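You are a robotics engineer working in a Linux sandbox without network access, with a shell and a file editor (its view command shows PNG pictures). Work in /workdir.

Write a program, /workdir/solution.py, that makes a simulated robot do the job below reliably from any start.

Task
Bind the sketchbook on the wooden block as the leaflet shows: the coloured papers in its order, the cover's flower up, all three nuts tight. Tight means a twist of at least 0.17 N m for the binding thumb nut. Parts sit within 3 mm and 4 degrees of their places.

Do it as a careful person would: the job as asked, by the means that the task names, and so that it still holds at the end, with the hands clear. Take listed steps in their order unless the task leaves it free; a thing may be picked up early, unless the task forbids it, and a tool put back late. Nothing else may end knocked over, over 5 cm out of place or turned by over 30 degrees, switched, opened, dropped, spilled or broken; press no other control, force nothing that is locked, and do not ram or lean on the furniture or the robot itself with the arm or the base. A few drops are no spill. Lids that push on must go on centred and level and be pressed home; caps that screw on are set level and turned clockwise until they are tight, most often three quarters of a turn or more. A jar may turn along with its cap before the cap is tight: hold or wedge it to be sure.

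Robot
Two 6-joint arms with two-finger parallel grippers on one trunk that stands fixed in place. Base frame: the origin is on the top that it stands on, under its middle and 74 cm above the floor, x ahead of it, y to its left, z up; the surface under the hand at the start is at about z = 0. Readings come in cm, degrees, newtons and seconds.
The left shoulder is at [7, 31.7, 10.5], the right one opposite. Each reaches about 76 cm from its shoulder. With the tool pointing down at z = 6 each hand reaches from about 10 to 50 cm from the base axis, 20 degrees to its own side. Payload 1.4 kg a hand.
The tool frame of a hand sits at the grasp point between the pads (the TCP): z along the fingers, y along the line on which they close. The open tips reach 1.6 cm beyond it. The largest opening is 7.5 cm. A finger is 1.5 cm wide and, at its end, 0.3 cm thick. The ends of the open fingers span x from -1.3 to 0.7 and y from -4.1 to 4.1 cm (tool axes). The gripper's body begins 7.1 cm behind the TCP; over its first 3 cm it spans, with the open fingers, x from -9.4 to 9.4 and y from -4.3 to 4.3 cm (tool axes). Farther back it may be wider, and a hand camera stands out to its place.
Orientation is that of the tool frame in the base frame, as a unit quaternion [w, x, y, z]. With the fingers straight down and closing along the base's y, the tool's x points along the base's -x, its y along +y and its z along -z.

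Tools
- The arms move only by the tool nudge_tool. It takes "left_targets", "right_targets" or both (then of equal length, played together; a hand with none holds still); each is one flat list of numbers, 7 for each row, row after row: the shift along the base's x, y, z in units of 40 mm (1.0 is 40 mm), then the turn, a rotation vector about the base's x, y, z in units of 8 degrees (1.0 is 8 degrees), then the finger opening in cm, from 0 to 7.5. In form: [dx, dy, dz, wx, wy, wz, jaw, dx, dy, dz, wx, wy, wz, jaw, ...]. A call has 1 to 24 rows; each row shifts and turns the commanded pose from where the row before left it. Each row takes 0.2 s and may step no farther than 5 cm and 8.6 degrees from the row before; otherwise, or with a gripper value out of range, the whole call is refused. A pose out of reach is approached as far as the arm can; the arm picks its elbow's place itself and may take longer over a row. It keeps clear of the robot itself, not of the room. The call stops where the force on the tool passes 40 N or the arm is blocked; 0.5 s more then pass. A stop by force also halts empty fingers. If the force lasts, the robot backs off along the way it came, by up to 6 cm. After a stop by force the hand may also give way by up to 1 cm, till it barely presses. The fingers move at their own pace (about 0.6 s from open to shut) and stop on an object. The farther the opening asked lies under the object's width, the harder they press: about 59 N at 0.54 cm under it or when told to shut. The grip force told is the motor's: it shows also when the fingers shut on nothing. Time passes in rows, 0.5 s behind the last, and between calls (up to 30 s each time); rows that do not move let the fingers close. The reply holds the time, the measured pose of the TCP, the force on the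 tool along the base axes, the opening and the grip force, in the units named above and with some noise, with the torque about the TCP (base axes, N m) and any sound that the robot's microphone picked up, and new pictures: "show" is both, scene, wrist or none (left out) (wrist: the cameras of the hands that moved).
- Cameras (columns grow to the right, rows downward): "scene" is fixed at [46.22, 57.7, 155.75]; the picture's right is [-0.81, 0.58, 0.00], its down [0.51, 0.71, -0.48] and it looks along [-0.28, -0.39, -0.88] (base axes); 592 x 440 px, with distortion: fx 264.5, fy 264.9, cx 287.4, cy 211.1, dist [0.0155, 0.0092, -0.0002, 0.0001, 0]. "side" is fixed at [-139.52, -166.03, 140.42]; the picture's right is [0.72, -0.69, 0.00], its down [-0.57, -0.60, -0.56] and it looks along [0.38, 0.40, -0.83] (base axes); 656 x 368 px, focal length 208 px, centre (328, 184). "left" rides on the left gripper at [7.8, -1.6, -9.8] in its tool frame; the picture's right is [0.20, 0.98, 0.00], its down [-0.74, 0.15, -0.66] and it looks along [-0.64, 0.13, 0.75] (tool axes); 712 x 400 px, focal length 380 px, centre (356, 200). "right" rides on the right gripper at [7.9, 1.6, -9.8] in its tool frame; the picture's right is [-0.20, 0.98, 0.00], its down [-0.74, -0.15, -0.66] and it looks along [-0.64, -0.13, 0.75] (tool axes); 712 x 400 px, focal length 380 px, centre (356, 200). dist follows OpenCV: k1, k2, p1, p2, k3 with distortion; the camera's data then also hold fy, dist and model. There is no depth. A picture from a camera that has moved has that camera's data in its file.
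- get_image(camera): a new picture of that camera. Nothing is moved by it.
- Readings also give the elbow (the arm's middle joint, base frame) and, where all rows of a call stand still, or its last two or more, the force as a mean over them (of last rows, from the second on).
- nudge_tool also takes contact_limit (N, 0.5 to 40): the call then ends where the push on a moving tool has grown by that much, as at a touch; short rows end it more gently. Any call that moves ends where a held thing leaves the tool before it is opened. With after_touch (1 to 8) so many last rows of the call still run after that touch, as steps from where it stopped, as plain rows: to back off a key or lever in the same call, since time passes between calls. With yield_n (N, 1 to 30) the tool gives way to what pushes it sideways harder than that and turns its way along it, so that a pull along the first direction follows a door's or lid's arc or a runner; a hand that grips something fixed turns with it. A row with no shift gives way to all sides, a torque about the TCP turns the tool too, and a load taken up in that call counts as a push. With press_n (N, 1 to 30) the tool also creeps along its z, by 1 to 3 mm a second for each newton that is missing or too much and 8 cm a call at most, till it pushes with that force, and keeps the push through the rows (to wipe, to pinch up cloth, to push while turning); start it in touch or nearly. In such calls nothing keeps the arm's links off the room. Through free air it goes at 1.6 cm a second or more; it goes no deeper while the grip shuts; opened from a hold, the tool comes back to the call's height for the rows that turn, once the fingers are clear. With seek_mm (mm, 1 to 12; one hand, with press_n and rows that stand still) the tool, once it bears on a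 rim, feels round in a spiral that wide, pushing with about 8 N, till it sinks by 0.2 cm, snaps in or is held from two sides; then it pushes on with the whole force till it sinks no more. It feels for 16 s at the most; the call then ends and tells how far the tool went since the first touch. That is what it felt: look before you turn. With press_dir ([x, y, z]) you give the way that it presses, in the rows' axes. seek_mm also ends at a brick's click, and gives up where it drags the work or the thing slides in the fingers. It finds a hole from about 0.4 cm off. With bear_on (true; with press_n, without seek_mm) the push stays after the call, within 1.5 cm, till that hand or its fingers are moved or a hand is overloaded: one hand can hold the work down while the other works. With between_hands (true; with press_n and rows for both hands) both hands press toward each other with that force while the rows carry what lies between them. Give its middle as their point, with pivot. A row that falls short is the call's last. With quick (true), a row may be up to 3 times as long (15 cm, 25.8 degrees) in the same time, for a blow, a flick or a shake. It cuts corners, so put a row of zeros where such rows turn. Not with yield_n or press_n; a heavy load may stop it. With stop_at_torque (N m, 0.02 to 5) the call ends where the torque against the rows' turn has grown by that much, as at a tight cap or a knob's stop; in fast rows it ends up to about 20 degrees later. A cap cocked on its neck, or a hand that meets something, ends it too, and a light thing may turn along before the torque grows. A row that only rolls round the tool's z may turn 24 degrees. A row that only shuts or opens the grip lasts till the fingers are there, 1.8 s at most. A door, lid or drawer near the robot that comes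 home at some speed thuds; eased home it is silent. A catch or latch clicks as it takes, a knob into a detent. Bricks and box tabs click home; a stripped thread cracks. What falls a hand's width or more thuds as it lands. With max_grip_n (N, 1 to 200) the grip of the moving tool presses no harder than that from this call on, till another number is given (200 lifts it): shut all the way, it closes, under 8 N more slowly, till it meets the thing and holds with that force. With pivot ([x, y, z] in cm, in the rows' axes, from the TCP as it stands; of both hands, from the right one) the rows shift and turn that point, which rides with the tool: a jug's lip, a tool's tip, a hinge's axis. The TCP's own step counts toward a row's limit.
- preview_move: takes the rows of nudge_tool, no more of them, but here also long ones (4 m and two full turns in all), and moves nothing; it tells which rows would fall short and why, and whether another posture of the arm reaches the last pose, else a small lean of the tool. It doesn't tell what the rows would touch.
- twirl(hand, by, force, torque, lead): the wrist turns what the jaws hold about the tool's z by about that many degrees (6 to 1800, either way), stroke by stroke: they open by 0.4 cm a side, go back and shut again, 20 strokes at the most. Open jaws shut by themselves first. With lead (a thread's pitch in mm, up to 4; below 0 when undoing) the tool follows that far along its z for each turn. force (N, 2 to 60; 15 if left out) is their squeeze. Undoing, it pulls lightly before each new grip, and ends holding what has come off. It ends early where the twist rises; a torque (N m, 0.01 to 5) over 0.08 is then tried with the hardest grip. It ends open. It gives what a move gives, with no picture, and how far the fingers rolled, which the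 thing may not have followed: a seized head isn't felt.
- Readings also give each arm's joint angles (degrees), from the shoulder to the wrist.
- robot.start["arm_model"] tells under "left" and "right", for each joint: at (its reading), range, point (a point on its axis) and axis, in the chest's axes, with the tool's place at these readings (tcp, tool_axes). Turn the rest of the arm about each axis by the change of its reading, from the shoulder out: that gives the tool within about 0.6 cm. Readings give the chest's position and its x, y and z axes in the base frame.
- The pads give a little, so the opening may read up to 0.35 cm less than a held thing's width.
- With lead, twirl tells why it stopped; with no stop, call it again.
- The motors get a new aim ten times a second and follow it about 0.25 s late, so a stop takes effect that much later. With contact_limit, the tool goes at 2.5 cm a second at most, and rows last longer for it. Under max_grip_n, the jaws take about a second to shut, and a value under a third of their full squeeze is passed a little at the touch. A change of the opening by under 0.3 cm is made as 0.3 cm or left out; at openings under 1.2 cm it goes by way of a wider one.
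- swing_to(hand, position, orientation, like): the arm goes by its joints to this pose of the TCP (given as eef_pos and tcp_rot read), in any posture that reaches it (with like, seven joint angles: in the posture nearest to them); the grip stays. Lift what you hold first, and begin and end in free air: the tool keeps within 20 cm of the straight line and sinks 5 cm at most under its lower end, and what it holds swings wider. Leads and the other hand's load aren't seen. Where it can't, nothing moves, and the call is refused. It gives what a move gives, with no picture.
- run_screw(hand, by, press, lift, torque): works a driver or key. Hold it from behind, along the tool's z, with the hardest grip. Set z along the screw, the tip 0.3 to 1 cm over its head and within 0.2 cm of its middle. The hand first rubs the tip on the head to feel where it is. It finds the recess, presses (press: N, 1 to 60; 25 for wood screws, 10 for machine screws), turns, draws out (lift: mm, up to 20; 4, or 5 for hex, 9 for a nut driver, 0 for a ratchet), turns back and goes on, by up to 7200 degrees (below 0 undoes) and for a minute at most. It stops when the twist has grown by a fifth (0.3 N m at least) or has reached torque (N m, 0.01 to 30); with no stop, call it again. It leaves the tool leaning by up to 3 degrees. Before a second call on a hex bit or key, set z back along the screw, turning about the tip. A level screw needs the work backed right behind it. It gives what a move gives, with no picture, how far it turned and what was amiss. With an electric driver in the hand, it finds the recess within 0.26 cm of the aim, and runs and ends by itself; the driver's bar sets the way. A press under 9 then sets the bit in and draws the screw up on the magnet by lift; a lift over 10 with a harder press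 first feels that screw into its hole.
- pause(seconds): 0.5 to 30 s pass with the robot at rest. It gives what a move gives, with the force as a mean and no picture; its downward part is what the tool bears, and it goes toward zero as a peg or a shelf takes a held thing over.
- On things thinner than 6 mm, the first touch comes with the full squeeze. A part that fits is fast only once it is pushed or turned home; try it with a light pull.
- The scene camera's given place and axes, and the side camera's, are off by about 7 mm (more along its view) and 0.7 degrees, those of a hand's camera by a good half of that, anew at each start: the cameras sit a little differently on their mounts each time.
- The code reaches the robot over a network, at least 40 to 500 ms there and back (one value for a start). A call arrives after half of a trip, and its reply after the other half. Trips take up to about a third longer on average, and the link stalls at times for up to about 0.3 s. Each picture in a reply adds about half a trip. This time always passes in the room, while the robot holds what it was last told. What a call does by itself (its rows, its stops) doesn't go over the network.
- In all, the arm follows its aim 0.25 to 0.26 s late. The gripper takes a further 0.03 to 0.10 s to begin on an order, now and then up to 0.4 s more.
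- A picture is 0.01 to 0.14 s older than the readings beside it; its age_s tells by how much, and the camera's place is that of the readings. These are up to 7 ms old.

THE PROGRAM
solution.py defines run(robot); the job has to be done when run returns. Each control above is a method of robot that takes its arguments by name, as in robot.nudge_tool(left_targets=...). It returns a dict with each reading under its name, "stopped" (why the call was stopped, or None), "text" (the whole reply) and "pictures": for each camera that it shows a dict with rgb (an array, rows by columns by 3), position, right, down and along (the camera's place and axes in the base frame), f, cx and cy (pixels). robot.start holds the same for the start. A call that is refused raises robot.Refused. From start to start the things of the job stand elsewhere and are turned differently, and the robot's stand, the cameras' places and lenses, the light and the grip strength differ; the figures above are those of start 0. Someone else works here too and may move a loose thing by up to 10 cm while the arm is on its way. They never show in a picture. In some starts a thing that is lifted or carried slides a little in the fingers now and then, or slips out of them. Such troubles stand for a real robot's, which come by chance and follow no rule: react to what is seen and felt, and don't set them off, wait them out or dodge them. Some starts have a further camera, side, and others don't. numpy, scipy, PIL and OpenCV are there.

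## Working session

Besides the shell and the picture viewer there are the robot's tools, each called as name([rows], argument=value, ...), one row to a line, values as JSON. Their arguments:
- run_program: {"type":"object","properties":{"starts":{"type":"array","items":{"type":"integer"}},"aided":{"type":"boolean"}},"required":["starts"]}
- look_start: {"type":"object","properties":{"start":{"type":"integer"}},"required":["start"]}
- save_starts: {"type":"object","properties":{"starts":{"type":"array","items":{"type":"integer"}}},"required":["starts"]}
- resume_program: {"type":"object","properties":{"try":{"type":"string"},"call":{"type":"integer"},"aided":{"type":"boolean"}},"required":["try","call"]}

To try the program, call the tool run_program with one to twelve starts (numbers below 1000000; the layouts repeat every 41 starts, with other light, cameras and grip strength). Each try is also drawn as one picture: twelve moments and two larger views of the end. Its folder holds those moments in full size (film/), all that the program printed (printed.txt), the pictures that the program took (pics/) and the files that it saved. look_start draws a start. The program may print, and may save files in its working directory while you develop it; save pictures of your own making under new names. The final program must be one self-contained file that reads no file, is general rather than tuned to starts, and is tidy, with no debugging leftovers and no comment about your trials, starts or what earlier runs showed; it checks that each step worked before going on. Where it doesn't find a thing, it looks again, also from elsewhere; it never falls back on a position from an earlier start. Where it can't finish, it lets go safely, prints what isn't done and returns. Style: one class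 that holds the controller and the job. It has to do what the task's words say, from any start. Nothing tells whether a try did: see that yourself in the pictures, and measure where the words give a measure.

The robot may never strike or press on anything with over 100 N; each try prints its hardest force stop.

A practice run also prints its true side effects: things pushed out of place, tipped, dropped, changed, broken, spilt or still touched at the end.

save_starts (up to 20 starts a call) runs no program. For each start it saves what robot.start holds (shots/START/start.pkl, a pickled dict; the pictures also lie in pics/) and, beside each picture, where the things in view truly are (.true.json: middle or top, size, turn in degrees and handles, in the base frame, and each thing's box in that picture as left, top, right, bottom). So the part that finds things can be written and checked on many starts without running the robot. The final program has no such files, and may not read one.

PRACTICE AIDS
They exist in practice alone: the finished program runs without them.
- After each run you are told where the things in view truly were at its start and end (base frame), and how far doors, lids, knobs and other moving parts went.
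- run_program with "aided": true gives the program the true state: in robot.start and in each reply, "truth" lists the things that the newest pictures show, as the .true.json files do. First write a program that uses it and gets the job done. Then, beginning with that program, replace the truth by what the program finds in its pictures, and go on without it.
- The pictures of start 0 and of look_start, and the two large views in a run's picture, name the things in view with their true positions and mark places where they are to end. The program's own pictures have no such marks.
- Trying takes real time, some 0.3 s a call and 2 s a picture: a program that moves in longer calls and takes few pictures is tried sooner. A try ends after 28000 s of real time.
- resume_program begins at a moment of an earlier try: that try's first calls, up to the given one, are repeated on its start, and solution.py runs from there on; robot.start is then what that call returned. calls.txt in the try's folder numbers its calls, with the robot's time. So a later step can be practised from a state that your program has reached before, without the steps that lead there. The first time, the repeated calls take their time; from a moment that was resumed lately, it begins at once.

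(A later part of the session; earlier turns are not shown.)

run_program(starts=[21,24,38,12,5,17,13,14,31,8,33,40], aided=true)

```text
start 21: the program ran to its end; ended at 39 s after 25 calls; force stops 0; side effects: none; picture: runs/015_start21/film.png
truly, at the start (base frame, cm): post bar middle [14.9, 53.7, 0.6], turned 101.0 degrees; back cover middle [37.8, 8.5, 6.8], turned 90.0 degrees; white paper block middle [41.8, 59.5, 6.8], turned 90.0 degrees; yellow paper block middle [45.8, 8.5, 6.8], turned 90.0 degrees; pink paper block middle [45.8, 59.5, 6.8], turned 90.0 degrees; blue paper block middle [33.8, 8.5, 6.8], turned 90.0 degrees; green paper block middle [37.8, 59.5, 6.8], turned 90.0 degrees; brown paper block middle [41.8, 8.5, 6.8], turned 90.0 degrees; front cover middle [33.8, 59.5, 6.8], turned 90.0 degrees; spine strip middle [25.5, 7.0, 2.2], turned -90.0 degrees; binding thumb nut middle [27.5, 42.6, 1.5], turned -99.0 degrees; binding thumb nut middle [28.4, 31.9, 1.5], turned 104.0 degrees; yellow t-shirt middle [43.7, -21.0, 2.2], its own corners (two of the hem, then the upper outer ends) [[38.7, -23.3, 0.3], [44.1, -20.4, 0.2], [46.9, -27.2, 0.1], [39.3, -9.5, 0.1]], the middle of its top edge [48.2, -17.5, 0.2], 22% lying open; bookbinding board middle [35.0, 34.0, 2.0], turned -90.0 degrees; binding block middle [41.0, 34.0, 3.4], turned -90.0 degrees
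truly, at the end (base frame, cm): post bar middle [14.9, 53.7, 0.6], turned 101.0 degrees; back cover middle [37.8, 8.5, 6.8], turned 90.0 degrees; white paper block middle [41.8, 59.5, 6.8], turned 90.0 degrees; yellow paper block middle [45.8, 8.5, 6.8], turned 90.0 degrees; pink paper block middle [45.8, 59.5, 6.8], turned 90.0 degrees; blue paper block middle [33.8, 8.5, 6.8], turned 90.0 degrees; green paper block middle [37.8, 59.5, 6.8], turned 90.0 degrees; brown paper block middle [41.8, 8.5, 6.8], turned 90.0 degrees; front cover middle [33.8, 59.5, 6.8], turned 90.0 degrees; spine strip middle [25.5, 7.0, 2.2], turned -90.0 degrees; yellow t-shirt middle [43.7, -21.0, 2.2], its own corners (two of the hem, then the upper outer ends) [[38.7, -23.3, 0.3], [44.1, -20.4, 0.2], [46.9, -27.2, 0.1], [39.3, -9.5, 0.1]], the middle of its top edge [48.2, -17.5, 0.2], 22% lying open; bookbinding board middle [35.0, 34.0, 2.0], turned -90.0 degrees; binding block middle [41.0, 34.0, 3.4], turned -90.0 degrees; bookbinding leaflet middle [62.0, 34.0, 13.3], turned -90.0 degrees
mark survey 25
5.37395592

start 24: the program ran to its end; ended at 38 s after 25 calls; force stops 0; side effects: none; picture: runs/015_start24/film.png
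truly, at the start (base frame, cm): back cover middle [32.8, 8.5, 6.8], turned 90.0 degrees; white paper block middle [36.8, 59.5, 6.8], turned 90.0 degrees; yellow paper block middle [40.8, 8.5, 6.8], turned 90.0 degrees; pink paper block middle [40.8, 59.5, 6.8], turned 90.0 degrees; blue paper block middle [28.8, 8.5, 6.8], turned 90.0 degrees; brown paper block middle [36.8, 8.5, 6.8], turned 90.0 degrees; front cover middle [28.8, 59.5, 6.8], turned 90.0 degrees; spine strip middle [20.5, 7.0, 2.2], turned -90.0 degrees; binding thumb nut middle [14.3, 42.5, 1.1], turned -153.0 degrees; binding thumb nut middle [25.1, 39.6, 1.5], turned -23.0 degrees; yellow t-shirt middle [38.7, -21.0, 2.2], its own corners (two of the hem, then the upper outer ends) [[33.7, -23.3, 0.3], [39.1, -20.4, 0.2], [41.9, -27.2, 0.1], [34.3, -9.5, 0.1]], the middle of its top edge [43.2, -17.5, 0.2], 22% lying open; bookbinding board middle [30.0, 34.0, 2.0], turned -90.0 degrees; binding block middle [36.0, 34.0, 3.4], turned -90.0 degrees
truly, at the end (base frame, cm): post bar middle [22.9, 32.8, 3.5], turned 156.0 degrees; back cover middle [32.8, 8.5, 6.8], turned 90.0 degrees; white paper block middle [36.8, 59.5, 6.8], turned 90.0 degrees; yellow paper block middle [40.8, 8.5, 6.8], turned 90.0 degrees; pink paper block middle [40.8, 59.5, 6.8], turned 90.0 degrees; blue paper block middle [28.8, 8.5, 6.8], turned 90.0 degrees; green paper block middle [32.8, 59.5, 6.8], turned 90.0 degrees; brown paper block middle [36.8, 8.5, 6.8], turned 90.0 degrees; front cover middle [28.8, 59.5, 6.8], turned 90.0 degrees; spine strip middle [20.5, 7.0, 2.2], turned -90.0 degrees; binding thumb nut middle [32.3, 47.6, 1.5], turned -142.0 degrees; yellow t-shirt middle [38.7, -21.0, 2.2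], its own corners (two of the hem, then the upper outer ends) [[33.7, -23.3, 0.3], [39.1, -20.4, 0.2], [41.9, -27.2, 0.1], [34.3, -9.5, 0.1]], the middle of its top edge [43.2, -17.5, 0.2], 22% lying open; binding block middle [36.0, 34.0, 3.4], turned -90.0 degrees; bookbinding board middle [30.0, 34.0, 2.0], turned -90.0 degrees; bookbinding leaflet middle [56.7, 34.1, 13.3], turned -90.0 degrees; paint kit board middle [36.0, 29.0, -17.4], turned -90.0 degrees
mark survey 25
5.34652128

start 38: the program ran to its end; ended at 39 s after 25 calls; force stops 0; side effects: none; picture: runs/015_start38/film.png
truly, at the start (base frame, cm): back cover middle [32.8, 8.5, 6.8], turned 90.0 degrees; white paper block middle [36.8, 59.5, 6.8], turned 90.0 degrees; yellow paper block middle [40.8, 8.5, 6.8], turned 90.0 degrees; pink paper block middle [40.8, 59.5, 6.8], turned 90.0 degrees; blue paper block middle [28.8, 8.5, 6.8], turned 90.0 degrees; brown paper block middle [36.8, 8.5, 6.8], turned 90.0 degrees; front cover middle [28.8, 59.5, 6.8], turned 90.0 degrees; spine strip middle [20.5, 7.0, 2.2], turned -90.0 degrees; binding thumb nut middle [41.5, 45.7, 1.5], turned 78.0 degrees; binding block middle [36.0, 34.0, 3.4], turned -90.0 degrees; yellow t-shirt middle [38.7, -21.0, 2.2], its own corners (two of the hem, then the upper outer ends) [[33.7, -23.3, 0.3], [39.1, -20.4, 0.2], [41.9, -27.2, 0.1], [34.3, -9.5, 0.1]], the middle of its top edge [43.2, -17.5, 0.2], 22% lying open; bookbinding board middle [30.0, 34.0, 2.0], turned -90.0 degrees; bookbinding leaflet middle [57.0, 34.0, 13.3], turned -90.0 degrees; paint kit board middle [36.0, 29.0, -17.4], turned -90.0 degrees; paint box middle [28.8, 29.0, -16.3], turned -90.0 degrees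; white drawing board middle [37.0, 17.0, -29.1], turned -90.0 degrees
truly, at the end (base frame, cm): post bar middle [22.6, 64.2, 3.5], turned -70.0 degrees; back cover middle [32.8, 8.5, 6.8], turned 90.0 degrees; white paper block middle [36.8, 59.5, 6.8], turned 90.0 degrees; yellow paper block middle [40.8, 8.5, 6.8], turned 90.0 degrees; pink paper block middle [40.8, 59.5, 6.8], turned 90.0 degrees; blue paper block middle [28.8, 8.5, 6.8], turned 90.0 degrees; green paper block middle [32.8, 59.5, 6.8], turned 90.0 degrees; brown paper block middle [36.8, 8.5, 6.8], turned 90.0 degrees; front cover middle [28.8, 59.5, 6.8], turned 90.0 degrees; spine strip middle [20.5, 7.0, 2.2], turned -90.0 degrees; binding thumb nut middle [41.5, 45.7, 1.5], turned 78.0 degrees; yellow t-shirt middle [38.7, -21.0, 2.2], its own corners (two of the hem, then the upper outer ends) [[33.7, -23.3, 0.3], [39.1, -20.4, 0.2], [41.9, -27.2, 0.1], [34.3, -9.5, 0.1]], the middle of its top edge [43.2, -17.5, 0.2], 22% lying open; binding block middle [36.0, 34.0, 3.4], turned -90.0 degrees; bookbinding board middle [30.0, 34.0, 2.0], turned -90.0 degrees; bookbinding leaflet middle [57.0, 34.0, 13.3], turned -90.0 degrees; paint box middle [28.8, 29.0, -16.3], turned -90.0 degrees
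mark survey 25
5.658822578

start 12: the program ran to its end; ended at 42 s after 25 calls; force stops 0; side effects: none; picture: runs/015_start12/film.png
truly, at the start (base frame, cm): post bar middle [22.1, 58.6, 3.5], turned 139.0 degrees; back cover middle [37.8, 8.5, 6.8], turned 90.0 degrees; white paper block middle [41.8, 59.5, 6.8], turned 90.0 degrees; yellow paper block middle [45.8, 8.5, 6.8], turned 90.0 degrees; pink paper block middle [45.8, 59.5, 6.8], turned 90.0 degrees; blue paper block middle [33.8, 8.5, 6.8], turned 90.0 degrees; green paper block middle [37.8, 59.5, 6.8], turned 90.0 degrees; brown paper block middle [41.8, 8.5, 6.8], turned 90.0 degrees; front cover middle [33.8, 59.5, 6.8], turned 90.0 degrees; spine strip middle [25.5, 7.0, 2.2], turned -90.0 degrees; binding thumb nut middle [19.3, 49.4, 1.1], turned 113.0 degrees; binding thumb nut middle [44.1, 47.1, 1.5], turned -167.0 degrees; yellow t-shirt middle [43.7, -21.0, 2.2], its own corners (two of the hem, then the upper outer ends) [[38.7, -23.3, 0.3], [44.1, -20.4, 0.2], [46.9, -27.2, 0.1], [39.3, -9.5, 0.1]], the middle of its top edge [48.2, -17.5, 0.2], 22% lying open; bookbinding board middle [35.0, 34.0, 2.0], turned -90.0 degrees; binding block middle [41.0, 34.0, 3.4], turned -90.0 degrees
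truly, at the end (base frame, cm): post bar middle [22.1, 58.6, 3.5], turned 139.0 degrees; back cover middle [37.8, 8.5, 6.8], turned 90.0 degrees; white paper block middle [41.8, 59.5, 6.8], turned 90.0 degrees; yellow paper block middle [45.8, 8.5, 6.8], turned 90.0 degrees; pink paper block middle [45.8, 59.5, 6.8], turned 90.0 degrees; blue paper block middle [33.8, 8.5, 6.8], turned 90.0 degrees; green paper block middle [37.8, 59.5, 6.8], turned 90.0 degrees; brown paper block middle [41.8, 8.5, 6.8], turned 90.0 degrees; front cover middle [33.8, 59.5, 6.8], turned 90.0 degrees; spine strip middle [25.5, 7.0, 2.2], turned -90.0 degrees; binding thumb nut middle [44.1, 47.1, 1.5], turned -167.0 degrees; yellow t-shirt middle [43.7, -21.0, 2.2], its own corners (two of the hem, then the upper outer ends) [[38.7, -23.3, 0.3], [44.1, -20.4, 0.2], [46.9, -27.2, 0.1], [39.3, -9.5, 0.1]], the middle of its top edge [48.2, -17.5, 0.2], 22% lying open; bookbinding board middle [35.0, 34.0, 2.0], turned -90.0 degrees; binding block middle [41.0, 34.0, 3.4], turned -90.0 degrees; bookbinding leaflet middle [62.0, 41.6, 13.3], turned -89.0 degrees
mark survey 25
5.386971258

start 5: the program ran to its end; ended at 47 s after 25 calls; force stops 0; side effects: none; picture: runs/015_start5/film.png
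truly, at the start (base frame, cm): post bar middle [18.6, 64.2, 3.3], turned -36.0 degrees; back cover middle [37.8, 8.5, 6.8], turned 90.0 degrees; white paper block middle [41.8, 59.5, 6.8], turned 90.0 degrees; yellow paper block middle [45.8, 8.5, 6.8], turned 90.0 degrees; pink paper block middle [45.8, 59.5, 6.8], turned 90.0 degrees; blue paper block middle [33.8, 8.5, 6.8], turned 90.0 degrees; green paper block middle [37.8, 59.5, 6.8], turned 90.0 degrees; brown paper block middle [41.8, 8.5, 6.8], turned 90.0 degrees; front cover middle [33.8, 59.5, 6.8], turned 90.0 degrees; spine strip middle [25.5, 7.0, 2.2], turned -90.0 degrees; yellow t-shirt middle [43.7, -21.0, 2.2], its own corners (two of the hem, then the upper outer ends) [[38.7, -23.3, 0.3], [44.1, -20.4, 0.2], [46.9, -27.2, 0.1], [39.3, -9.5, 0.1]], the middle of its top edge [48.2, -17.5, 0.2], 22% lying open; bookbinding board middle [35.0, 34.0, 2.0], turned -90.0 degrees; binding block middle [41.0, 34.0, 3.4], turned -90.0 degrees
truly, at the end (base frame, cm): post bar middle [18.6, 64.2, 3.3], turned -36.0 degrees; back cover middle [37.8, 8.5, 6.8], turned 90.0 degrees; white paper block middle [41.8, 59.5, 6.8], turned 90.0 degrees; yellow paper block middle [45.8, 8.5, 6.8], turned 90.0 degrees; pink paper block middle [45.8, 59.5, 6.8], turned 90.0 degrees; blue paper block middle [33.8, 8.5, 6.8], turned 90.0 degrees; green paper block middle [37.8, 59.5, 6.8], turned 90.0 degrees; brown paper block middle [41.8, 8.5, 6.8], turned 90.0 degrees; front cover middle [33.8, 59.5, 6.8], turned 90.0 degrees; spine strip middle [25.5, 7.0, 2.2], turned -90.0 degrees; binding thumb nut middle [43.7, 47.5, 1.5], turned -46.0 degrees; yellow t-shirt middle [43.7, -21.0, 2.2], its own corners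 (two of the hem, then the upper outer ends) [[38.7, -23.3, 0.3], [44.1, -20.4, 0.2], [46.9, -27.2, 0.1], [39.3, -9.5, 0.1]], the middle of its top edge [48.2, -17.5, 0.2], 22% lying open; bookbinding board middle [35.0, 34.0, 2.0], turned -90.0 degrees; binding block middle [41.0, 34.0, 3.4], turned -90.0 degrees; bookbinding leaflet middle [61.7, 26.1, 13.3], turned -90.0 degrees
mark survey 25
5.51249439

start 17: the program ran to its end; ended at 38 s after 25 calls; force stops 0; side effects: none; picture: runs/015_start17/film.png
truly, at the start (base frame, cm): post bar middle [13.6, 71.6, 3.3], turned -123.0 degrees; back cover middle [32.8, 13.5, 6.8], turned 90.0 degrees; white paper block middle [36.8, 64.5, 6.8], turned 90.0 degrees; yellow paper block middle [40.8, 13.5, 6.8], turned 90.0 degrees; pink paper block middle [40.8, 64.5, 6.8], turned 90.0 degrees; blue paper block middle [28.8, 13.5, 6.8], turned 90.0 degrees; green paper block middle [32.8, 64.5, 6.8], turned 90.0 degrees; brown paper block middle [36.8, 13.5, 6.8], turned 90.0 degrees; front cover middle [28.8, 64.5, 6.8], turned 90.0 degrees; spine strip middle [20.5, 12.0, 2.2], turned -90.0 degrees; binding thumb nut middle [14.0, 52.5, 0.8], turned 169.0 degrees; binding thumb nut middle [24.2, 34.1, 1.5], turned 150.0 degrees; binding block middle [36.0, 39.0, 3.4], turned -90.0 degrees; bookbinding board middle [30.0, 39.0, 2.0], turned -90.0 degrees; yellow t-shirt middle [38.7, -16.0, 2.2], its own corners (two of the hem, then the upper outer ends) [[33.7, -18.3, 0.3], [39.1, -15.4, 0.2], [41.9, -22.2, 0.1], [34.3, -4.5, 0.1]], the middle of its top edge [43.2, -12.5, 0.2], 22% lying open; bookbinding leaflet middle [57.0, 39.0, 13.3], turned -90.0 degrees
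truly, at the end (base frame, cm): back cover middle [32.8, 13.5, 6.8], turned 90.0 degrees; white paper block middle [36.8, 64.5, 6.8], turned 90.0 degrees; yellow paper block middle [40.8, 13.5, 6.8], turned 90.0 degrees; pink paper block middle [40.8, 64.5, 6.8], turned 90.0 degrees; blue paper block middle [28.8, 13.5, 6.8], turned 90.0 degrees; green paper block middle [32.8, 64.5, 6.8], turned 90.0 degrees; brown paper block middle [36.8, 13.5, 6.8], turned 90.0 degrees; front cover middle [28.8, 64.5, 6.8], turned 90.0 degrees; spine strip middle [20.5, 12.0, 2.2], turned -90.0 degrees; binding thumb nut middle [16.7, 34.4, 1.5], turned -47.0 degrees; binding thumb nut middle [24.2, 34.1, 1.5], turned 150.0 degrees; yellow t-shirt middle [38.7, -16.0, 2.2], its own corners (two of the hem, then the upper outer ends) [[33.7, -18.3, 0.3], [39.1, -15.4, 0.2], [41.9, -22.2, 0.1], [34.3, -4.5, 0.1]], the middle of its top edge [43.2, -12.5, 0.2], 22% lying open; bookbinding board middle [30.0, 39.0, 2.0], turned -90.0 degrees; binding block middle [36.0, 39.0, 3.4], turned -90.0 degrees; bookbinding leaflet middle [57.0, 39.0, 13.3], turned -90.0 degrees
mark survey 25
5.309788987

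start 13: the program ran to its end; ended at 44 s after 25 calls; force stops 0; side effects: none; picture: runs/015_start13/film.png
truly, at the start (base frame, cm): post bar middle [44.5, 43.9, 3.5], turned -95.0 degrees; back cover middle [32.8, 8.5, 6.8], turned 90.0 degrees; white paper block middle [36.8, 59.5, 6.8], turned 90.0 degrees; yellow paper block middle [40.8, 8.5, 6.8], turned 90.0 degrees; pink paper block middle [40.8, 59.5, 6.8], turned 90.0 degrees; blue paper block middle [28.8, 8.5, 6.8], turned 90.0 degrees; green paper block middle [32.8, 59.5, 6.8], turned 90.0 degrees; brown paper block middle [36.8, 8.5, 6.8], turned 90.0 degrees; front cover middle [28.8, 59.5, 6.8], turned 90.0 degrees; spine strip middle [20.5, 7.0, 2.2], turned -90.0 degrees; binding thumb nut middle [17.8, 62.7, 1.5], turned -115.0 degrees; binding thumb nut middle [10.6, 42.3, 0.6], turned -60.0 degrees; binding thumb nut middle [24.8, 6.2, 1.5], turned -18.0 degrees; yellow t-shirt middle [38.7, -21.0, 2.2], its own corners (two of the hem, then the upper outer ends) [[33.7, -23.3, 0.3], [39.1, -20.4, 0.2], [41.9, -27.2, 0.1], [34.3, -9.5, 0.1]], the middle of its top edge [43.2, -17.5, 0.2], 22% lying open; bookbinding board middle [30.0, 34.0, 2.0], turned -90.0 degrees; binding block middle [36.0, 34.0, 3.4], turned -90.0 degrees
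truly, at the end (base frame, cm): post bar middle [44.5, 43.9, 3.5], turned -95.0 degrees; back cover middle [32.8, 8.5, 6.8], turned 90.0 degrees; white paper block middle [36.8, 59.5, 6.8], turned 90.0 degrees; yellow paper block middle [40.8, 8.5, 6.8], turned 90.0 degrees; pink paper block middle [40.8, 59.5, 6.8], turned 90.0 degrees; blue paper block middle [28.8, 8.5, 6.8], turned 90.0 degrees; green paper block middle [32.8, 59.5, 6.8], turned 90.0 degrees; brown paper block middle [36.8, 8.5, 6.8], turned 90.0 degrees; front cover middle [28.8, 59.5, 6.8], turned 90.0 degrees; spine strip middle [20.5, 7.0, 2.2], turned -90.0 degrees; binding thumb nut middle [24.8, 6.2, 1.5], turned -18.0 degrees; yellow t-shirt middle [38.7, -21.0, 2.2], its own corners (two of the hem, then the upper outer ends) [[33.7, -23.3, 0.3], [39.1, -20.4, 0.2], [41.9, -27.2, 0.1], [34.3, -9.5, 0.1]], the middle of its top edge [43.2, -17.5, 0.2], 22% lying open; binding block middle [36.0, 34.0, 3.4], turned -90.0 degrees; bookbinding board middle [30.0, 34.0, 2.0], turned -90.0 degrees; bookbinding leaflet middle [57.0, 34.0, 13.3], turned -90.0 degrees
mark survey 25
5.428246869

start 14: the program ran to its end; ended at 45 s after 25 calls; force stops 0; side effects: none; picture: runs/015_start14/film.png
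truly, at the start (base frame, cm): post bar middle [18.6, 58.9, 3.5], turned -79.0 degrees; back cover middle [32.8, 8.5, 6.8], turned 90.0 degrees; white paper block middle [36.8, 59.5, 6.8], turned 90.0 degrees; yellow paper block middle [40.8, 8.5, 6.8], turned 90.0 degrees; pink paper block middle [40.8, 59.5, 6.8], turned 90.0 degrees; blue paper block middle [28.8, 8.5, 6.8], turned 90.0 degrees; green paper block middle [32.8, 59.5, 6.8], turned 90.0 degrees; brown paper block middle [36.8, 8.5, 6.8], turned 90.0 degrees; front cover middle [28.8, 59.5, 6.8], turned 90.0 degrees; spine strip middle [20.5, 7.0, 2.2], turned -90.0 degrees; binding thumb nut middle [13.7, 44.8, 0.6], turned 180.0 degrees; binding thumb nut middle [13.9, 29.4, 0.9], turned 74.0 degrees; binding block middle [36.0, 34.0, 3.4], turned -90.0 degrees; yellow t-shirt middle [38.7, -21.0, 2.2], its own corners (two of the hem, then the upper outer ends) [[33.7, -23.3, 0.3], [39.1, -20.4, 0.2], [41.9, -27.2, 0.1], [34.3, -9.5, 0.1]], the middle of its top edge [43.2, -17.5, 0.2], 22% lying open; bookbinding board middle [30.0, 34.0, 2.0], turned -90.0 degrees; bookbinding leaflet middle [57.0, 34.0, 13.3], turned -90.0 degrees
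truly, at the end (base frame, cm): post bar middle [18.6, 58.9, 3.5], turned -79.0 degrees; back cover middle [32.8, 8.5, 6.8], turned 90.0 degrees; white paper block middle [36.8, 59.5, 6.8], turned 90.0 degrees; yellow paper block middle [40.8, 8.5, 6.8], turned 90.0 degrees; pink paper block middle [40.8, 59.5, 6.8], turned 90.0 degrees; blue paper block middle [28.8, 8.5, 6.8], turned 90.0 degrees; green paper block middle [32.8, 59.5, 6.8], turned 90.0 degrees; brown paper block middle [36.8, 8.5, 6.8], turned 90.0 degrees; front cover middle [28.8, 59.5, 6.8], turned 90.0 degrees; spine strip middle [20.5, 7.0, 2.2], turned -90.0 degrees; binding thumb nut middle [13.9, 29.4, 0.9], turned 74.0 degrees; binding thumb nut middle [22.3, 42.0, 1.5], turned 8.0 degrees; yellow t-shirt middle [38.7, -21.0, 2.2], its own corners (two of the hem, then the upper outer ends) [[33.7, -23.3, 0.3], [39.1, -20.4, 0.2], [41.9, -27.2, 0.1], [34.3, -9.5, 0.1]], the middle of its top edge [43.2, -17.5, 0.2], 22% lying open; binding block middle [36.0, 34.0, 3.4], turned -90.0 degrees; bookbinding board middle [30.0, 34.0, 2.0], turned -90.0 degrees; bookbinding leaflet middle [57.0, 34.0, 13.3], turned -90.0 degrees
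mark survey 25
5.614765666

start 31: the program ran to its end; ended at 42 s after 25 calls; force stops 0; side effects: none; picture: runs/015_start31/film.png
truly, at the start (base frame, cm): post bar middle [26.6, 41.6, 3.5], turned -35.0 degrees; back cover middle [37.8, 8.5, 6.8], turned 90.0 degrees; white paper block middle [41.8, 59.5, 6.8], turned 90.0 degrees; yellow paper block middle [45.8, 8.5, 6.8], turned 90.0 degrees; pink paper block middle [45.8, 59.5, 6.8], turned 90.0 degrees; blue paper block middle [33.8, 8.5, 6.8], turned 90.0 degrees; green paper block middle [37.8, 59.5, 6.8], turned 90.0 degrees; brown paper block middle [41.8, 8.5, 6.8], turned 90.0 degrees; front cover middle [33.8, 59.5, 6.8], turned 90.0 degrees; spine strip middle [25.5, 7.0, 2.2], turned -90.0 degrees; binding thumb nut middle [44.7, 49.0, 1.5], turned 164.0 degrees; binding thumb nut middle [19.0, 32.6, 0.8], turned -66.0 degrees; binding thumb nut middle [37.4, 46.8, 1.5], turned -72.0 degrees; yellow t-shirt middle [43.7, -21.0, 2.2], its own corners (two of the hem, then the upper outer ends) [[38.7, -23.3, 0.3], [44.1, -20.4, 0.2], [46.9, -27.2, 0.1], [39.3, -9.5, 0.1]], the middle of its top edge [48.2, -17.5, 0.2], 22% lying open; bookbinding board middle [35.0, 34.0, 2.0], turned -90.0 degrees; binding block middle [41.0, 34.0, 3.4], turned -90.0 degrees
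truly, at the end (base frame, cm): post bar middle [26.6, 41.6, 3.5], turned -35.0 degrees; back cover middle [37.8, 8.5, 6.8], turned 90.0 degrees; white paper block middle [41.8, 59.5, 6.8], turned 90.0 degrees; yellow paper block middle [45.8, 8.5, 6.8], turned 90.0 degrees; pink paper block middle [45.8, 59.5, 6.8], turned 90.0 degrees; blue paper block middle [33.8, 8.5, 6.8], turned 90.0 degrees; green paper block middle [37.8, 59.5, 6.8], turned 90.0 degrees; brown paper block middle [41.8, 8.5, 6.8], turned 90.0 degrees; front cover middle [33.8, 59.5, 6.8], turned 90.0 degrees; spine strip middle [25.5, 7.0, 2.2], turned -90.0 degrees; binding thumb nut middle [44.7, 49.0, 1.5], turned 164.0 degrees; binding thumb nut middle [37.4, 46.8, 1.5], turned -72.0 degrees; yellow t-shirt middle [43.7, -21.0, 2.2], its own corners (two of the hem, then the upper outer ends) [[38.7, -23.3, 0.3], [44.1, -20.4, 0.2], [46.9, -27.2, 0.1], [39.3, -9.5, 0.1]], the middle of its top edge [48.2, -17.5, 0.2], 22% lying open; bookbinding board middle [35.0, 34.0, 2.0], turned -90.0 degrees; binding block middle [41.0, 34.0, 3.4], turned -90.0 degrees; bookbinding leaflet middle [62.1, 32.1, 13.3], turned -90.0 degrees
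mark survey 25
5.491838398

start 8: the program ran to its end; ended at 39 s after 25 calls; force stops 0; side effects: none; picture: runs/015_start8/film.png
truly, at the start (base frame, cm): post bar middle [26.0, 30.9, 3.5], turned 157.0 degrees; back cover middle [37.8, 8.5, 6.8], turned 90.0 degrees; white paper block middle [41.8, 59.5, 6.8], turned 90.0 degrees; yellow paper block middle [45.8, 8.5, 6.8], turned 90.0 degrees; pink paper block middle [45.8, 59.5, 6.8], turned 90.0 degrees; blue paper block middle [33.8, 8.5, 6.8], turned 90.0 degrees; green paper block middle [37.8, 59.5, 6.8], turned 90.0 degrees; brown paper block middle [41.8, 8.5, 6.8], turned 90.0 degrees; front cover middle [33.8, 59.5, 6.8], turned 90.0 degrees; spine strip middle [25.5, 7.0, 2.2], turned -90.0 degrees; binding thumb nut middle [34.2, 48.0, 1.5], turned -139.0 degrees; binding thumb nut middle [32.2, 40.3, 1.5], turned -124.0 degrees; yellow t-shirt middle [43.7, -21.0, 2.2], its own corners (two of the hem, then the upper outer ends) [[38.7, -23.3, 0.3], [44.1, -20.4, 0.2], [46.9, -27.2, 0.1], [39.3, -9.5, 0.1]], the middle of its top edge [48.2, -17.5, 0.2], 22% lying open; bookbinding board middle [35.0, 34.0, 2.0], turned -90.0 degrees; binding block middle [41.0, 34.0, 3.4], turned -90.0 degrees
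truly, at the end (base frame, cm): post bar middle [26.0, 30.9, 3.5], turned 157.0 degrees; back cover middle [37.8, 8.5, 6.8], turned 90.0 degrees; white paper block middle [41.8, 59.5, 6.8], turned 90.0 degrees; yellow paper block middle [45.8, 8.5, 6.8], turned 90.0 degrees; pink paper block middle [45.8, 59.5, 6.8], turned 90.0 degrees; blue paper block middle [33.8, 8.5, 6.8], turned 90.0 degrees; green paper block middle [37.8, 59.5, 6.8], turned 90.0 degrees; brown paper block middle [41.8, 8.5, 6.8], turned 90.0 degrees; front cover middle [33.8, 59.5, 6.8], turned 90.0 degrees; spine strip middle [25.5, 7.0, 2.2], turned -90.0 degrees; binding thumb nut middle [34.2, 48.0, 1.5], turned -139.0 degrees; binding thumb nut middle [32.2, 40.3, 1.5], turned -124.0 degrees; yellow t-shirt middle [43.7, -21.0, 2.2], its own corners (two of the hem, then the upper outer ends) [[38.7, -23.3, 0.3], [44.1, -20.4, 0.2], [46.9, -27.2, 0.1], [39.3, -9.5, 0.1]], the middle of its top edge [48.2, -17.5, 0.2], 22% lying open; bookbinding board middle [35.0, 34.0, 2.0], turned -90.0 degrees; binding block middle [41.0, 34.0, 3.4], turned -90.0 degrees; bookbinding leaflet middle [62.0, 34.0, 13.3], turned -90.0 degrees
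mark survey 25
5.557110389

start 33: the program ran to its end; ended at 37 s after 25 calls; force stops 0; side effects: none; picture: runs/015_start33/film.png
truly, at the start (base frame, cm): post bar middle [20.7, 64.7, 3.5], turned -16.0 degrees; back cover middle [37.8, 8.5, 6.8], turned 90.0 degrees; white paper block middle [41.8, 59.5, 6.8], turned 90.0 degrees; yellow paper block middle [45.8, 8.5, 6.8], turned 90.0 degrees; pink paper block middle [45.8, 59.5, 6.8], turned 90.0 degrees; blue paper block middle [33.8, 8.5, 6.8], turned 90.0 degrees; green paper block middle [37.8, 59.5, 6.8], turned 90.0 degrees; brown paper block middle [41.8, 8.5, 6.8], turned 90.0 degrees; front cover middle [33.8, 59.5, 6.8], turned 90.0 degrees; spine strip middle [25.5, 7.0, 2.2], turned -90.0 degrees; yellow t-shirt middle [43.7, -21.0, 2.2], its own corners (two of the hem, then the upper outer ends) [[38.7, -23.3, 0.3], [44.1, -20.4, 0.2], [46.9, -27.2, 0.1], [39.3, -9.5, 0.1]], the middle of its top edge [48.2, -17.5, 0.2], 22% lying open; bookbinding board middle [35.0, 34.0, 2.0], turned -90.0 degrees; binding block middle [41.0, 34.0, 3.4], turned -90.0 degrees
truly, at the end (base frame, cm): post bar middle [20.7, 64.7, 3.5], turned -16.0 degrees; back cover middle [37.8, 8.5, 6.8], turned 90.0 degrees; white paper block middle [41.8, 59.5, 6.8], turned 90.0 degrees; yellow paper block middle [45.8, 8.5, 6.8], turned 90.0 degrees; pink paper block middle [45.8, 59.5, 6.8], turned 90.0 degrees; blue paper block middle [33.8, 8.5, 6.8], turned 90.0 degrees; green paper block middle [37.8, 59.5, 6.8], turned 90.0 degrees; brown paper block middle [41.8, 8.5, 6.8], turned 90.0 degrees; front cover middle [33.8, 59.5, 6.8], turned 90.0 degrees; spine strip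 middle [25.5, 7.0, 2.2], turned -90.0 degrees; yellow t-shirt middle [43.7, -21.0, 2.2], its own corners (two of the hem, then the upper outer ends) [[38.7, -23.3, 0.3], [44.1, -20.4, 0.2], [46.9, -27.2, 0.1], [39.3, -9.5, 0.1]], the middle of its top edge [48.2, -17.5, 0.2], 22% lying open; bookbinding board middle [35.0, 34.0, 2.0], turned -90.0 degrees; binding block middle [41.0, 34.0, 3.4], turned -90.0 degrees; bookbinding leaflet middle [62.0, 34.0, 13.3], turned -90.0 degrees
mark survey 25
5.383025949

start 40: the program ran to its end; ended at 47 s after 25 calls; force stops 0; side effects: none; picture: runs/015_start40/film.png
truly, at the start (base frame, cm): post bar middle [23.0, 51.5, 3.5], turned -17.0 degrees; back cover middle [37.8, 8.5, 6.8], turned 90.0 degrees; white paper block middle [41.8, 59.5, 6.8], turned 90.0 degrees; yellow paper block middle [45.8, 8.5, 6.8], turned 90.0 degrees; pink paper block middle [45.8, 59.5, 6.8], turned 90.0 degrees; blue paper block middle [33.8, 8.5, 6.8], turned 90.0 degrees; green paper block middle [37.8, 59.5, 6.8], turned 90.0 degrees; brown paper block middle [41.8, 8.5, 6.8], turned 90.0 degrees; front cover middle [33.8, 59.5, 6.8], turned 90.0 degrees; spine strip middle [25.5, 7.0, 2.2], turned -90.0 degrees; binding thumb nut middle [18.6, 35.4, 0.6], turned 53.0 degrees; yellow t-shirt middle [43.7, -21.0, 2.2], its own corners (two of the hem, then the upper outer ends) [[38.7, -23.3, 0.3], [44.1, -20.4, 0.2], [46.9, -27.2, 0.1], [39.3, -9.5, 0.1]], the middle of its top edge [48.2, -17.5, 0.2], 22% lying open; bookbinding board middle [35.0, 34.0, 2.0], turned -90.0 degrees; binding block middle [41.0, 34.0, 3.4], turned -90.0 degrees
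truly, at the end (base frame, cm): post bar middle [23.0, 51.5, 3.5], turned -17.0 degrees; back cover middle [37.8, 8.5, 6.8], turned 90.0 degrees; white paper block middle [41.8, 59.5, 6.8], turned 90.0 degrees; yellow paper block middle [45.8, 8.5, 6.8], turned 90.0 degrees; pink paper block middle [45.8, 59.5, 6.8], turned 90.0 degrees; blue paper block middle [33.8, 8.5, 6.8], turned 90.0 degrees; green paper block middle [37.8, 59.5, 6.8], turned 90.0 degrees; brown paper block middle [41.8, 8.5, 6.8], turned 90.0 degrees; front cover middle [33.8, 59.5, 6.8], turned 90.0 degrees; spine strip middle [25.5, 7.0, 2.2], turned -90.0 degrees; yellow t-shirt middle [43.7, -21.0, 2.2], its own corners (two of the hem, then the upper outer ends) [[38.7, -23.3, 0.3], [44.1, -20.4, 0.2], [46.9, -27.2, 0.1], [39.3, -9.5, 0.1]], the middle of its top edge [48.2, -17.5, 0.2], 22% lying open; bookbinding board middle [35.0, 34.0, 2.0], turned -90.0 degrees; binding block middle [41.0, 34.0, 3.4], turned -90.0 degrees; bookbinding leaflet middle [62.0, 34.0, 13.3], turned -90.0 degrees
mark survey 25
5.424157249
```

```bash
cd /workdir; ls -l --time-style=full-iso runs/015*/state_* | awk '{print $7,$9}'; grep -E "Cpu|Mem" top.log | head -40 | cut -c1-70 | paste - - | cut -c1-20,72-140; for r in runs/015*; do echo $r $(grep locate $r/dev.log | awk '{print $4 ($6=="NO"?"N":"")}'); done
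```

```text
13:20:40.043625144 runs/015_start12/state_25.pkl
13:20:36.449215028 runs/015_start13/state_25.pkl
13:20:33.107096478 runs/015_start14/state_25.pkl
13:21:03.518074614 runs/015_start17/state_25.pkl
13:21:11.316228454 runs/015_start21/state_25.pkl
13:20:03.660748450 runs/015_start24/state_25.pkl
13:20:39.769136305 runs/015_start31/state_25.pkl
13:19:58.760271157 runs/015_start33/state_25.pkl
13:20:04.003127950 runs/015_start38/state_25.pkl
13:20:06.388955355 runs/015_start40/state_25.pkl
13:21:16.876247209 runs/015_start5/state_25.pkl
13:21:08.696796751 runs/015_start8/state_25.pkl
%Cpu(s):  0.0 us,  0MiB Mem :   3984.7 total,   3520.2 free,    346.6 used,    338.7 buff
%Cpu(s):  0.0 us,  0MiB Mem :   3984.7 total,   3539.2 free,    347.3 used,    319.0 buff
%Cpu(s):  0.0 us,  0MiB Mem :   3984.7 total,   3539.8 free,    347.9 used,    317.8 buff
%Cpu(s):  0.0 us,  0MiB Mem :   3984.7 total,   3539.8 free,    347.8 used,    317.8 buff
%Cpu(s):  0.0 us,  0MiB Mem :   3984.7 total,   3539.6 free,    348.0 used,    317.8 buff
%Cpu(s):  0.0 us,  0MiB Mem :   3984.7 total,   3539.6 free,    348.1 used,    317.8 buff
%Cpu(s):  0.0 us,  0MiB Mem :   3984.7 total,   3539.6 free,    348.1 used,    317.8 buff
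%Cpu(s): 41.5 us,  9MiB Mem :   3984.7 total,   3491.9 free,    386.5 used,    327.2 buff
%Cpu(s): 92.5 us,  7MiB Mem :   3984.7 total,   3171.4 free,    709.4 used,    324.7 buff
%Cpu(s):  0.0 us,  2MiB Mem :   3984.7 total,   3215.4 free,    662.9 used,    327.2 buff
%Cpu(s): 31.7 us,  2MiB Mem :   3984.7 total,   3210.0 free,    664.1 used,    331.5 buff
%Cpu(s):  0.0 us,  0MiB Mem :   3984.7 total,   2975.7 free,    885.2 used,    344.7 buff
%Cpu(s):  2.5 us,  0MiB Mem :   3984.7 total,   2914.5 free,    940.0 used,    351.3 buff
%Cpu(s): 51.3 us,  2MiB Mem :   3984.7 total,   2918.8 free,    927.9 used,    359.2 buff
%Cpu(s): 48.8 us,  4MiB Mem :   3984.7 total,   3088.8 free,    749.2 used,    368.1 buff
%Cpu(s):100.0 us,  0MiB Mem :   3984.7 total,   2838.2 free,    979.5 used,    388.7 buff
%Cpu(s):  4.8 us,  2MiB Mem :   3984.7 total,   2910.8 free,    900.3 used,    395.5 buff
%Cpu(s):  0.0 us,  0MiB Mem :   3984.7 total,   3030.9 free,    773.1 used,    402.7 buff
%Cpu(s):  0.0 us,  0MiB Mem :   3984.7 total,   3131.6 free,    653.3 used,    422.2 buff
%Cpu(s): 26.3 us,  0MiB Mem :   3984.7 total,   3139.9 free,    640.7 used,    426.5 buff
runs/015_start12 0.91 0.96 0.94 0.94 0.92 0.95 0.95 0.94 0.90 0.90 0.93 0.85
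runs/015_start13 0.90 0.87 0.89 0.94 0.89 0.95 0.89 0.94 0.91 0.89 0.90 0.89
runs/015_start14 0.94 0.95 0.97 0.97 0.92 0.91 0.97 0.96 0.97 0.96 0.98 0.93
runs/015_start17 0.89 0.94 0.92 0.92 0.93 0.89 0.95 0.91 0.91 0.93 0.94 0.89
runs/015_start21 0.96 0.95 0.97 0.96 0.95 1.00 0.97 0.96 0.95 0.93 0.96 0.88
runs/015_start24 0.92 0.90 0.95 0.94 0.89 0.95 0.93 0.94 0.92 0.93 0.91 0.91
runs/015_start31 0.94 0.95 0.96 0.94 0.96 1.00 0.95 0.95 0.92 0.93 0.94 0.88
runs/015_start33 0.97 0.96 0.96 0.98 0.95 0.98 0.96 0.96 0.92 0.94 0.95 0.89
runs/015_start38 0.94 0.96 0.98 0.96 0.94 0.97 0.97 0.95 0.98 0.98 0.98 0.95
runs/015_start40 0.96 0.98 0.97 0.94 0.96 0.97 0.97 0.95 0.89 0.94 0.95 0.90
runs/015_start5 0.90 0.89 0.93 0.88 0.93 0.97 0.93 0.92 0.89 0.94 0.91 0.87
runs/015_start8 0.97 0.98 0.97 0.98 0.95 1.00 0.96 0.97 0.96 0.94 0.97 0.88
```

```bash
cd /workdir && ls && cat build.sh && wc -l src/*.py && cat src/a_geometry.py
```

```text
__pycache__
aik.py
build.sh
cal7.pkl
cams5.pkl
dev.py
devrun.py
devtools.py
f1.py
f2.py
f3.py
f4.py
f5.py
f6.py
f7.py
feas.py
feas2.py
finger.pkl
fitdim.py
g1.py
g10.py
g11.py
g12.py
g2.py
g3.py
g4.py
g5.py
g6.py
g7.py
g8.py
g9.py
job.py
kin.py
layouts.pkl
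m.png
m2.png
mont.py
pics
runs
shots
solution.py
src
start0
summ.py
summ2.py
summ3.py
t1.py
t2.py
t3.py
t4.py
t5.py
t6.py
t7.py
t8.py
t9.py
top.log
vis.py
zoom.py
cd /workdir && cat src/a_geometry.py src/b_vision.py src/c_world.py src/d_control.py src/e_job.py > job.py
  129 src/a_geometry.py
  249 src/b_vision.py
  134 src/c_world.py
  293 src/d_control.py
  240 src/e_job.py
 1045 total
"""Binds the sketchbook: post bar, covers and papers, spine strip, three thumb nuts.

Lengths are in cm and angles in degrees unless they belong to a rotation vector.
The work frame lies on the table under the middle of the block, x away from the robot.
"""
from types import SimpleNamespace

import cv2
import numpy as np
from scipy.optimize import least_squares
from scipy.spatial.distance import cdist
from scipy.spatial.transform import Rotation

LEFT, RIGHT = "left", "right"
DEG = np.pi / 180


# Rigid motions, as 4 x 4 matrices or stacks of them.

def motion(x):
    """The pose of a translation and a rotation vector."""
    x = np.asarray(x, float)
    pose = np.zeros(x.shape[:-1] + (4, 4))
    turn = Rotation.from_rotvec(x[..., 3:].reshape(-1, 3)).as_matrix()
    pose[..., :3, :3] = turn.reshape(x.shape[:-1] + (3, 3))
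    pose[..., :3, 3] = x[..., :3]
    pose[..., 3, 3] = 1
    return pose


def gap(start, end):
    """Translation and rotation vector that lead from one pose to another, in the outer axes."""
    turn = end[..., :3, :3] @ np.swapaxes(start[..., :3, :3], -1, -2)
    vector = Rotation.from_matrix(turn.reshape(-1, 3, 3)).as_rotvec().reshape(turn.shape[:-1])
    return np.concatenate([end[..., :3, 3] - start[..., :3, 3], vector], -1)


def shift(x, y, z):
    return motion([x, y, z, 0, 0, 0])


def turn(x=0, y=0, z=0):
    return motion([0, 0, 0, x * DEG, y * DEG, z * DEG])


def axes(x, y, z, origin=(0, 0, 0)):
    pose = shift(*origin)
    pose[:3, :3] = Rotation.from_matrix(np.array([x, y, z], float).T).as_matrix()
    return pose


def carry(pose, points):
    return np.asarray(points) @ np.swapaxes(pose[..., :3, :3], -1, -2) + (
        pose[..., None, :3, 3] if pose.ndim > 2 else pose[:3, 3])


def spread(along, about):
    """Six standard deviations of a pose from those of its place (cm) and its turn (degrees)."""
    return np.r_[np.ones(3) * along, np.ones(3) * about * DEG]


def heading(pose):
    return np.arctan2(pose[1, 0] - pose[0, 1], pose[0, 0] + pose[1, 1]) / DEG


inverse = np.linalg.inv
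norm = np.linalg.norm
DOWN = turn(y=180)


# The arms. Joints: yaw, shoulder, elbow, wrist pitch, wrist swing, roll.

FOOT = {LEFT: (6.02, 30, 10.5), RIGHT: (6.02, -30, 10.5)}
JOINT_PLACES = np.array([[0, 0, 0], [2, 0, 0], [0, 0, 26.4], [-6, 0, 24.5], [0, 0, 7.4], [0, 0, 0]])
JOINT_AXES = np.array([[0, 0, 1], [0, 1, 0], [0, 1, 0], [0, 1, 0], [-1, 0, 0], [0, 0, 1]])
FLANGE = shift(4.41, 0, 16.63)
LOWEST = np.array([-140, -88, 2, -88, -88, -118])
HIGHEST = np.array([140, 118, 175, 88, 88, 118])
LINK_MASSES = np.array([0, 1.5, 1.0, 0.47, 0.4, 0.7])
LINK_CENTRES = np.array([[0, 0, 0], [0, 0, 13.2], [-3, 0, 12.2], [0, 0, 3.7], [0, 0, 1], [1.5, 0, 7]])
MOUNT = {LEFT: motion(np.r_[7.87, -1.64, -9.79, np.array([-34.36, -28.0, 74.74]) * DEG]),
         RIGHT: motion(np.r_[7.84, 1.64, -9.81, np.array([-29.46, -36.25, 96.8]) * DEG])}


def link_frames(joints):
    """The frames of the six links and of the TCP, from the arm's foot."""
    turns = np.asarray(joints, float)[..., None] * DEG * JOINT_AXES
    steps = motion(np.concatenate([np.broadcast_to(JOINT_PLACES, turns.shape), turns], -1))
    frames = [steps[..., 0, :, :]]
    for k in range(1, 6):
        frames.append(frames[-1] @ steps[..., k, :, :])
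    return np.stack(frames + [frames[-1] @ FLANGE], -3)


def gravity_torques(joints):
    frames = link_frames(joints)[..., :6, :, :]
    origins = frames[..., :3, 3]
    centres = origins + (frames[..., :3, :3] @ LINK_CENTRES[..., None])[..., 0]
    beyond = np.triu(np.ones((6, 6))) * LINK_MASSES
    levers = beyond @ centres - beyond.sum(1)[:, None] * origins
    hinges = (frames[..., :3, :3] @ JOINT_AXES[..., None])[..., 0]
    return (np.cross(levers, [0, 0, -0.0981]) * hinges).sum(-1)


def joints_for(pose):
    """The joint angles for a TCP pose given from the arm's foot; NaN beyond its reach."""
    wrist = (pose @ inverse(FLANGE))[:3, 3]
    yaw = np.arctan2(wrist[1], wrist[0]) / DEG
    along = (turn(z=-yaw) @ pose)[:3, 2]
    swing = np.arcsin(np.clip(along[1], -1, 1)) / DEG
    pitch = (np.arctan2(along[0], along[2]) / DEG + 30) % 360 - 30
    roll = heading(inverse(turn(z=yaw) @ turn(y=pitch) @ turn(x=-swing)) @ pose)
    out = norm(wrist[:2]) - JOINT_PLACES[1, 0] - JOINT_PLACES[4, 2] * np.sin(pitch * DEG)
    up = wrist[2] - JOINT_PLACES[4, 2] * np.cos(pitch * DEG)
    upper, fore = norm(JOINT_PLACES[2]), norm(JOINT_PLACES[3])
    cosine = (out ** 2 + up ** 2 - upper ** 2 - fore ** 2) / (2 * upper * fore)
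    if not abs(cosine) < 1:
        return np.full(6, np.nan)
    bend = np.arccos(cosine)
    shoulder = (np.arctan2(out, up) - np.arctan2(fore * np.sin(bend), upper + fore * cosine)) / DEG
    elbow = (bend + np.arctan2(-JOINT_PLACES[3, 0], JOINT_PLACES[3, 2])) / DEG
    return np.array([yaw, shoulder, elbow, pitch - shoulder - elbow, swing, roll])


def joint_room(joints):
    """Degrees left to the nearest joint limit."""
    return np.nan_to_num(np.minimum(joints - LOWEST, HIGHEST - joints), nan=-99).min(-1)
```

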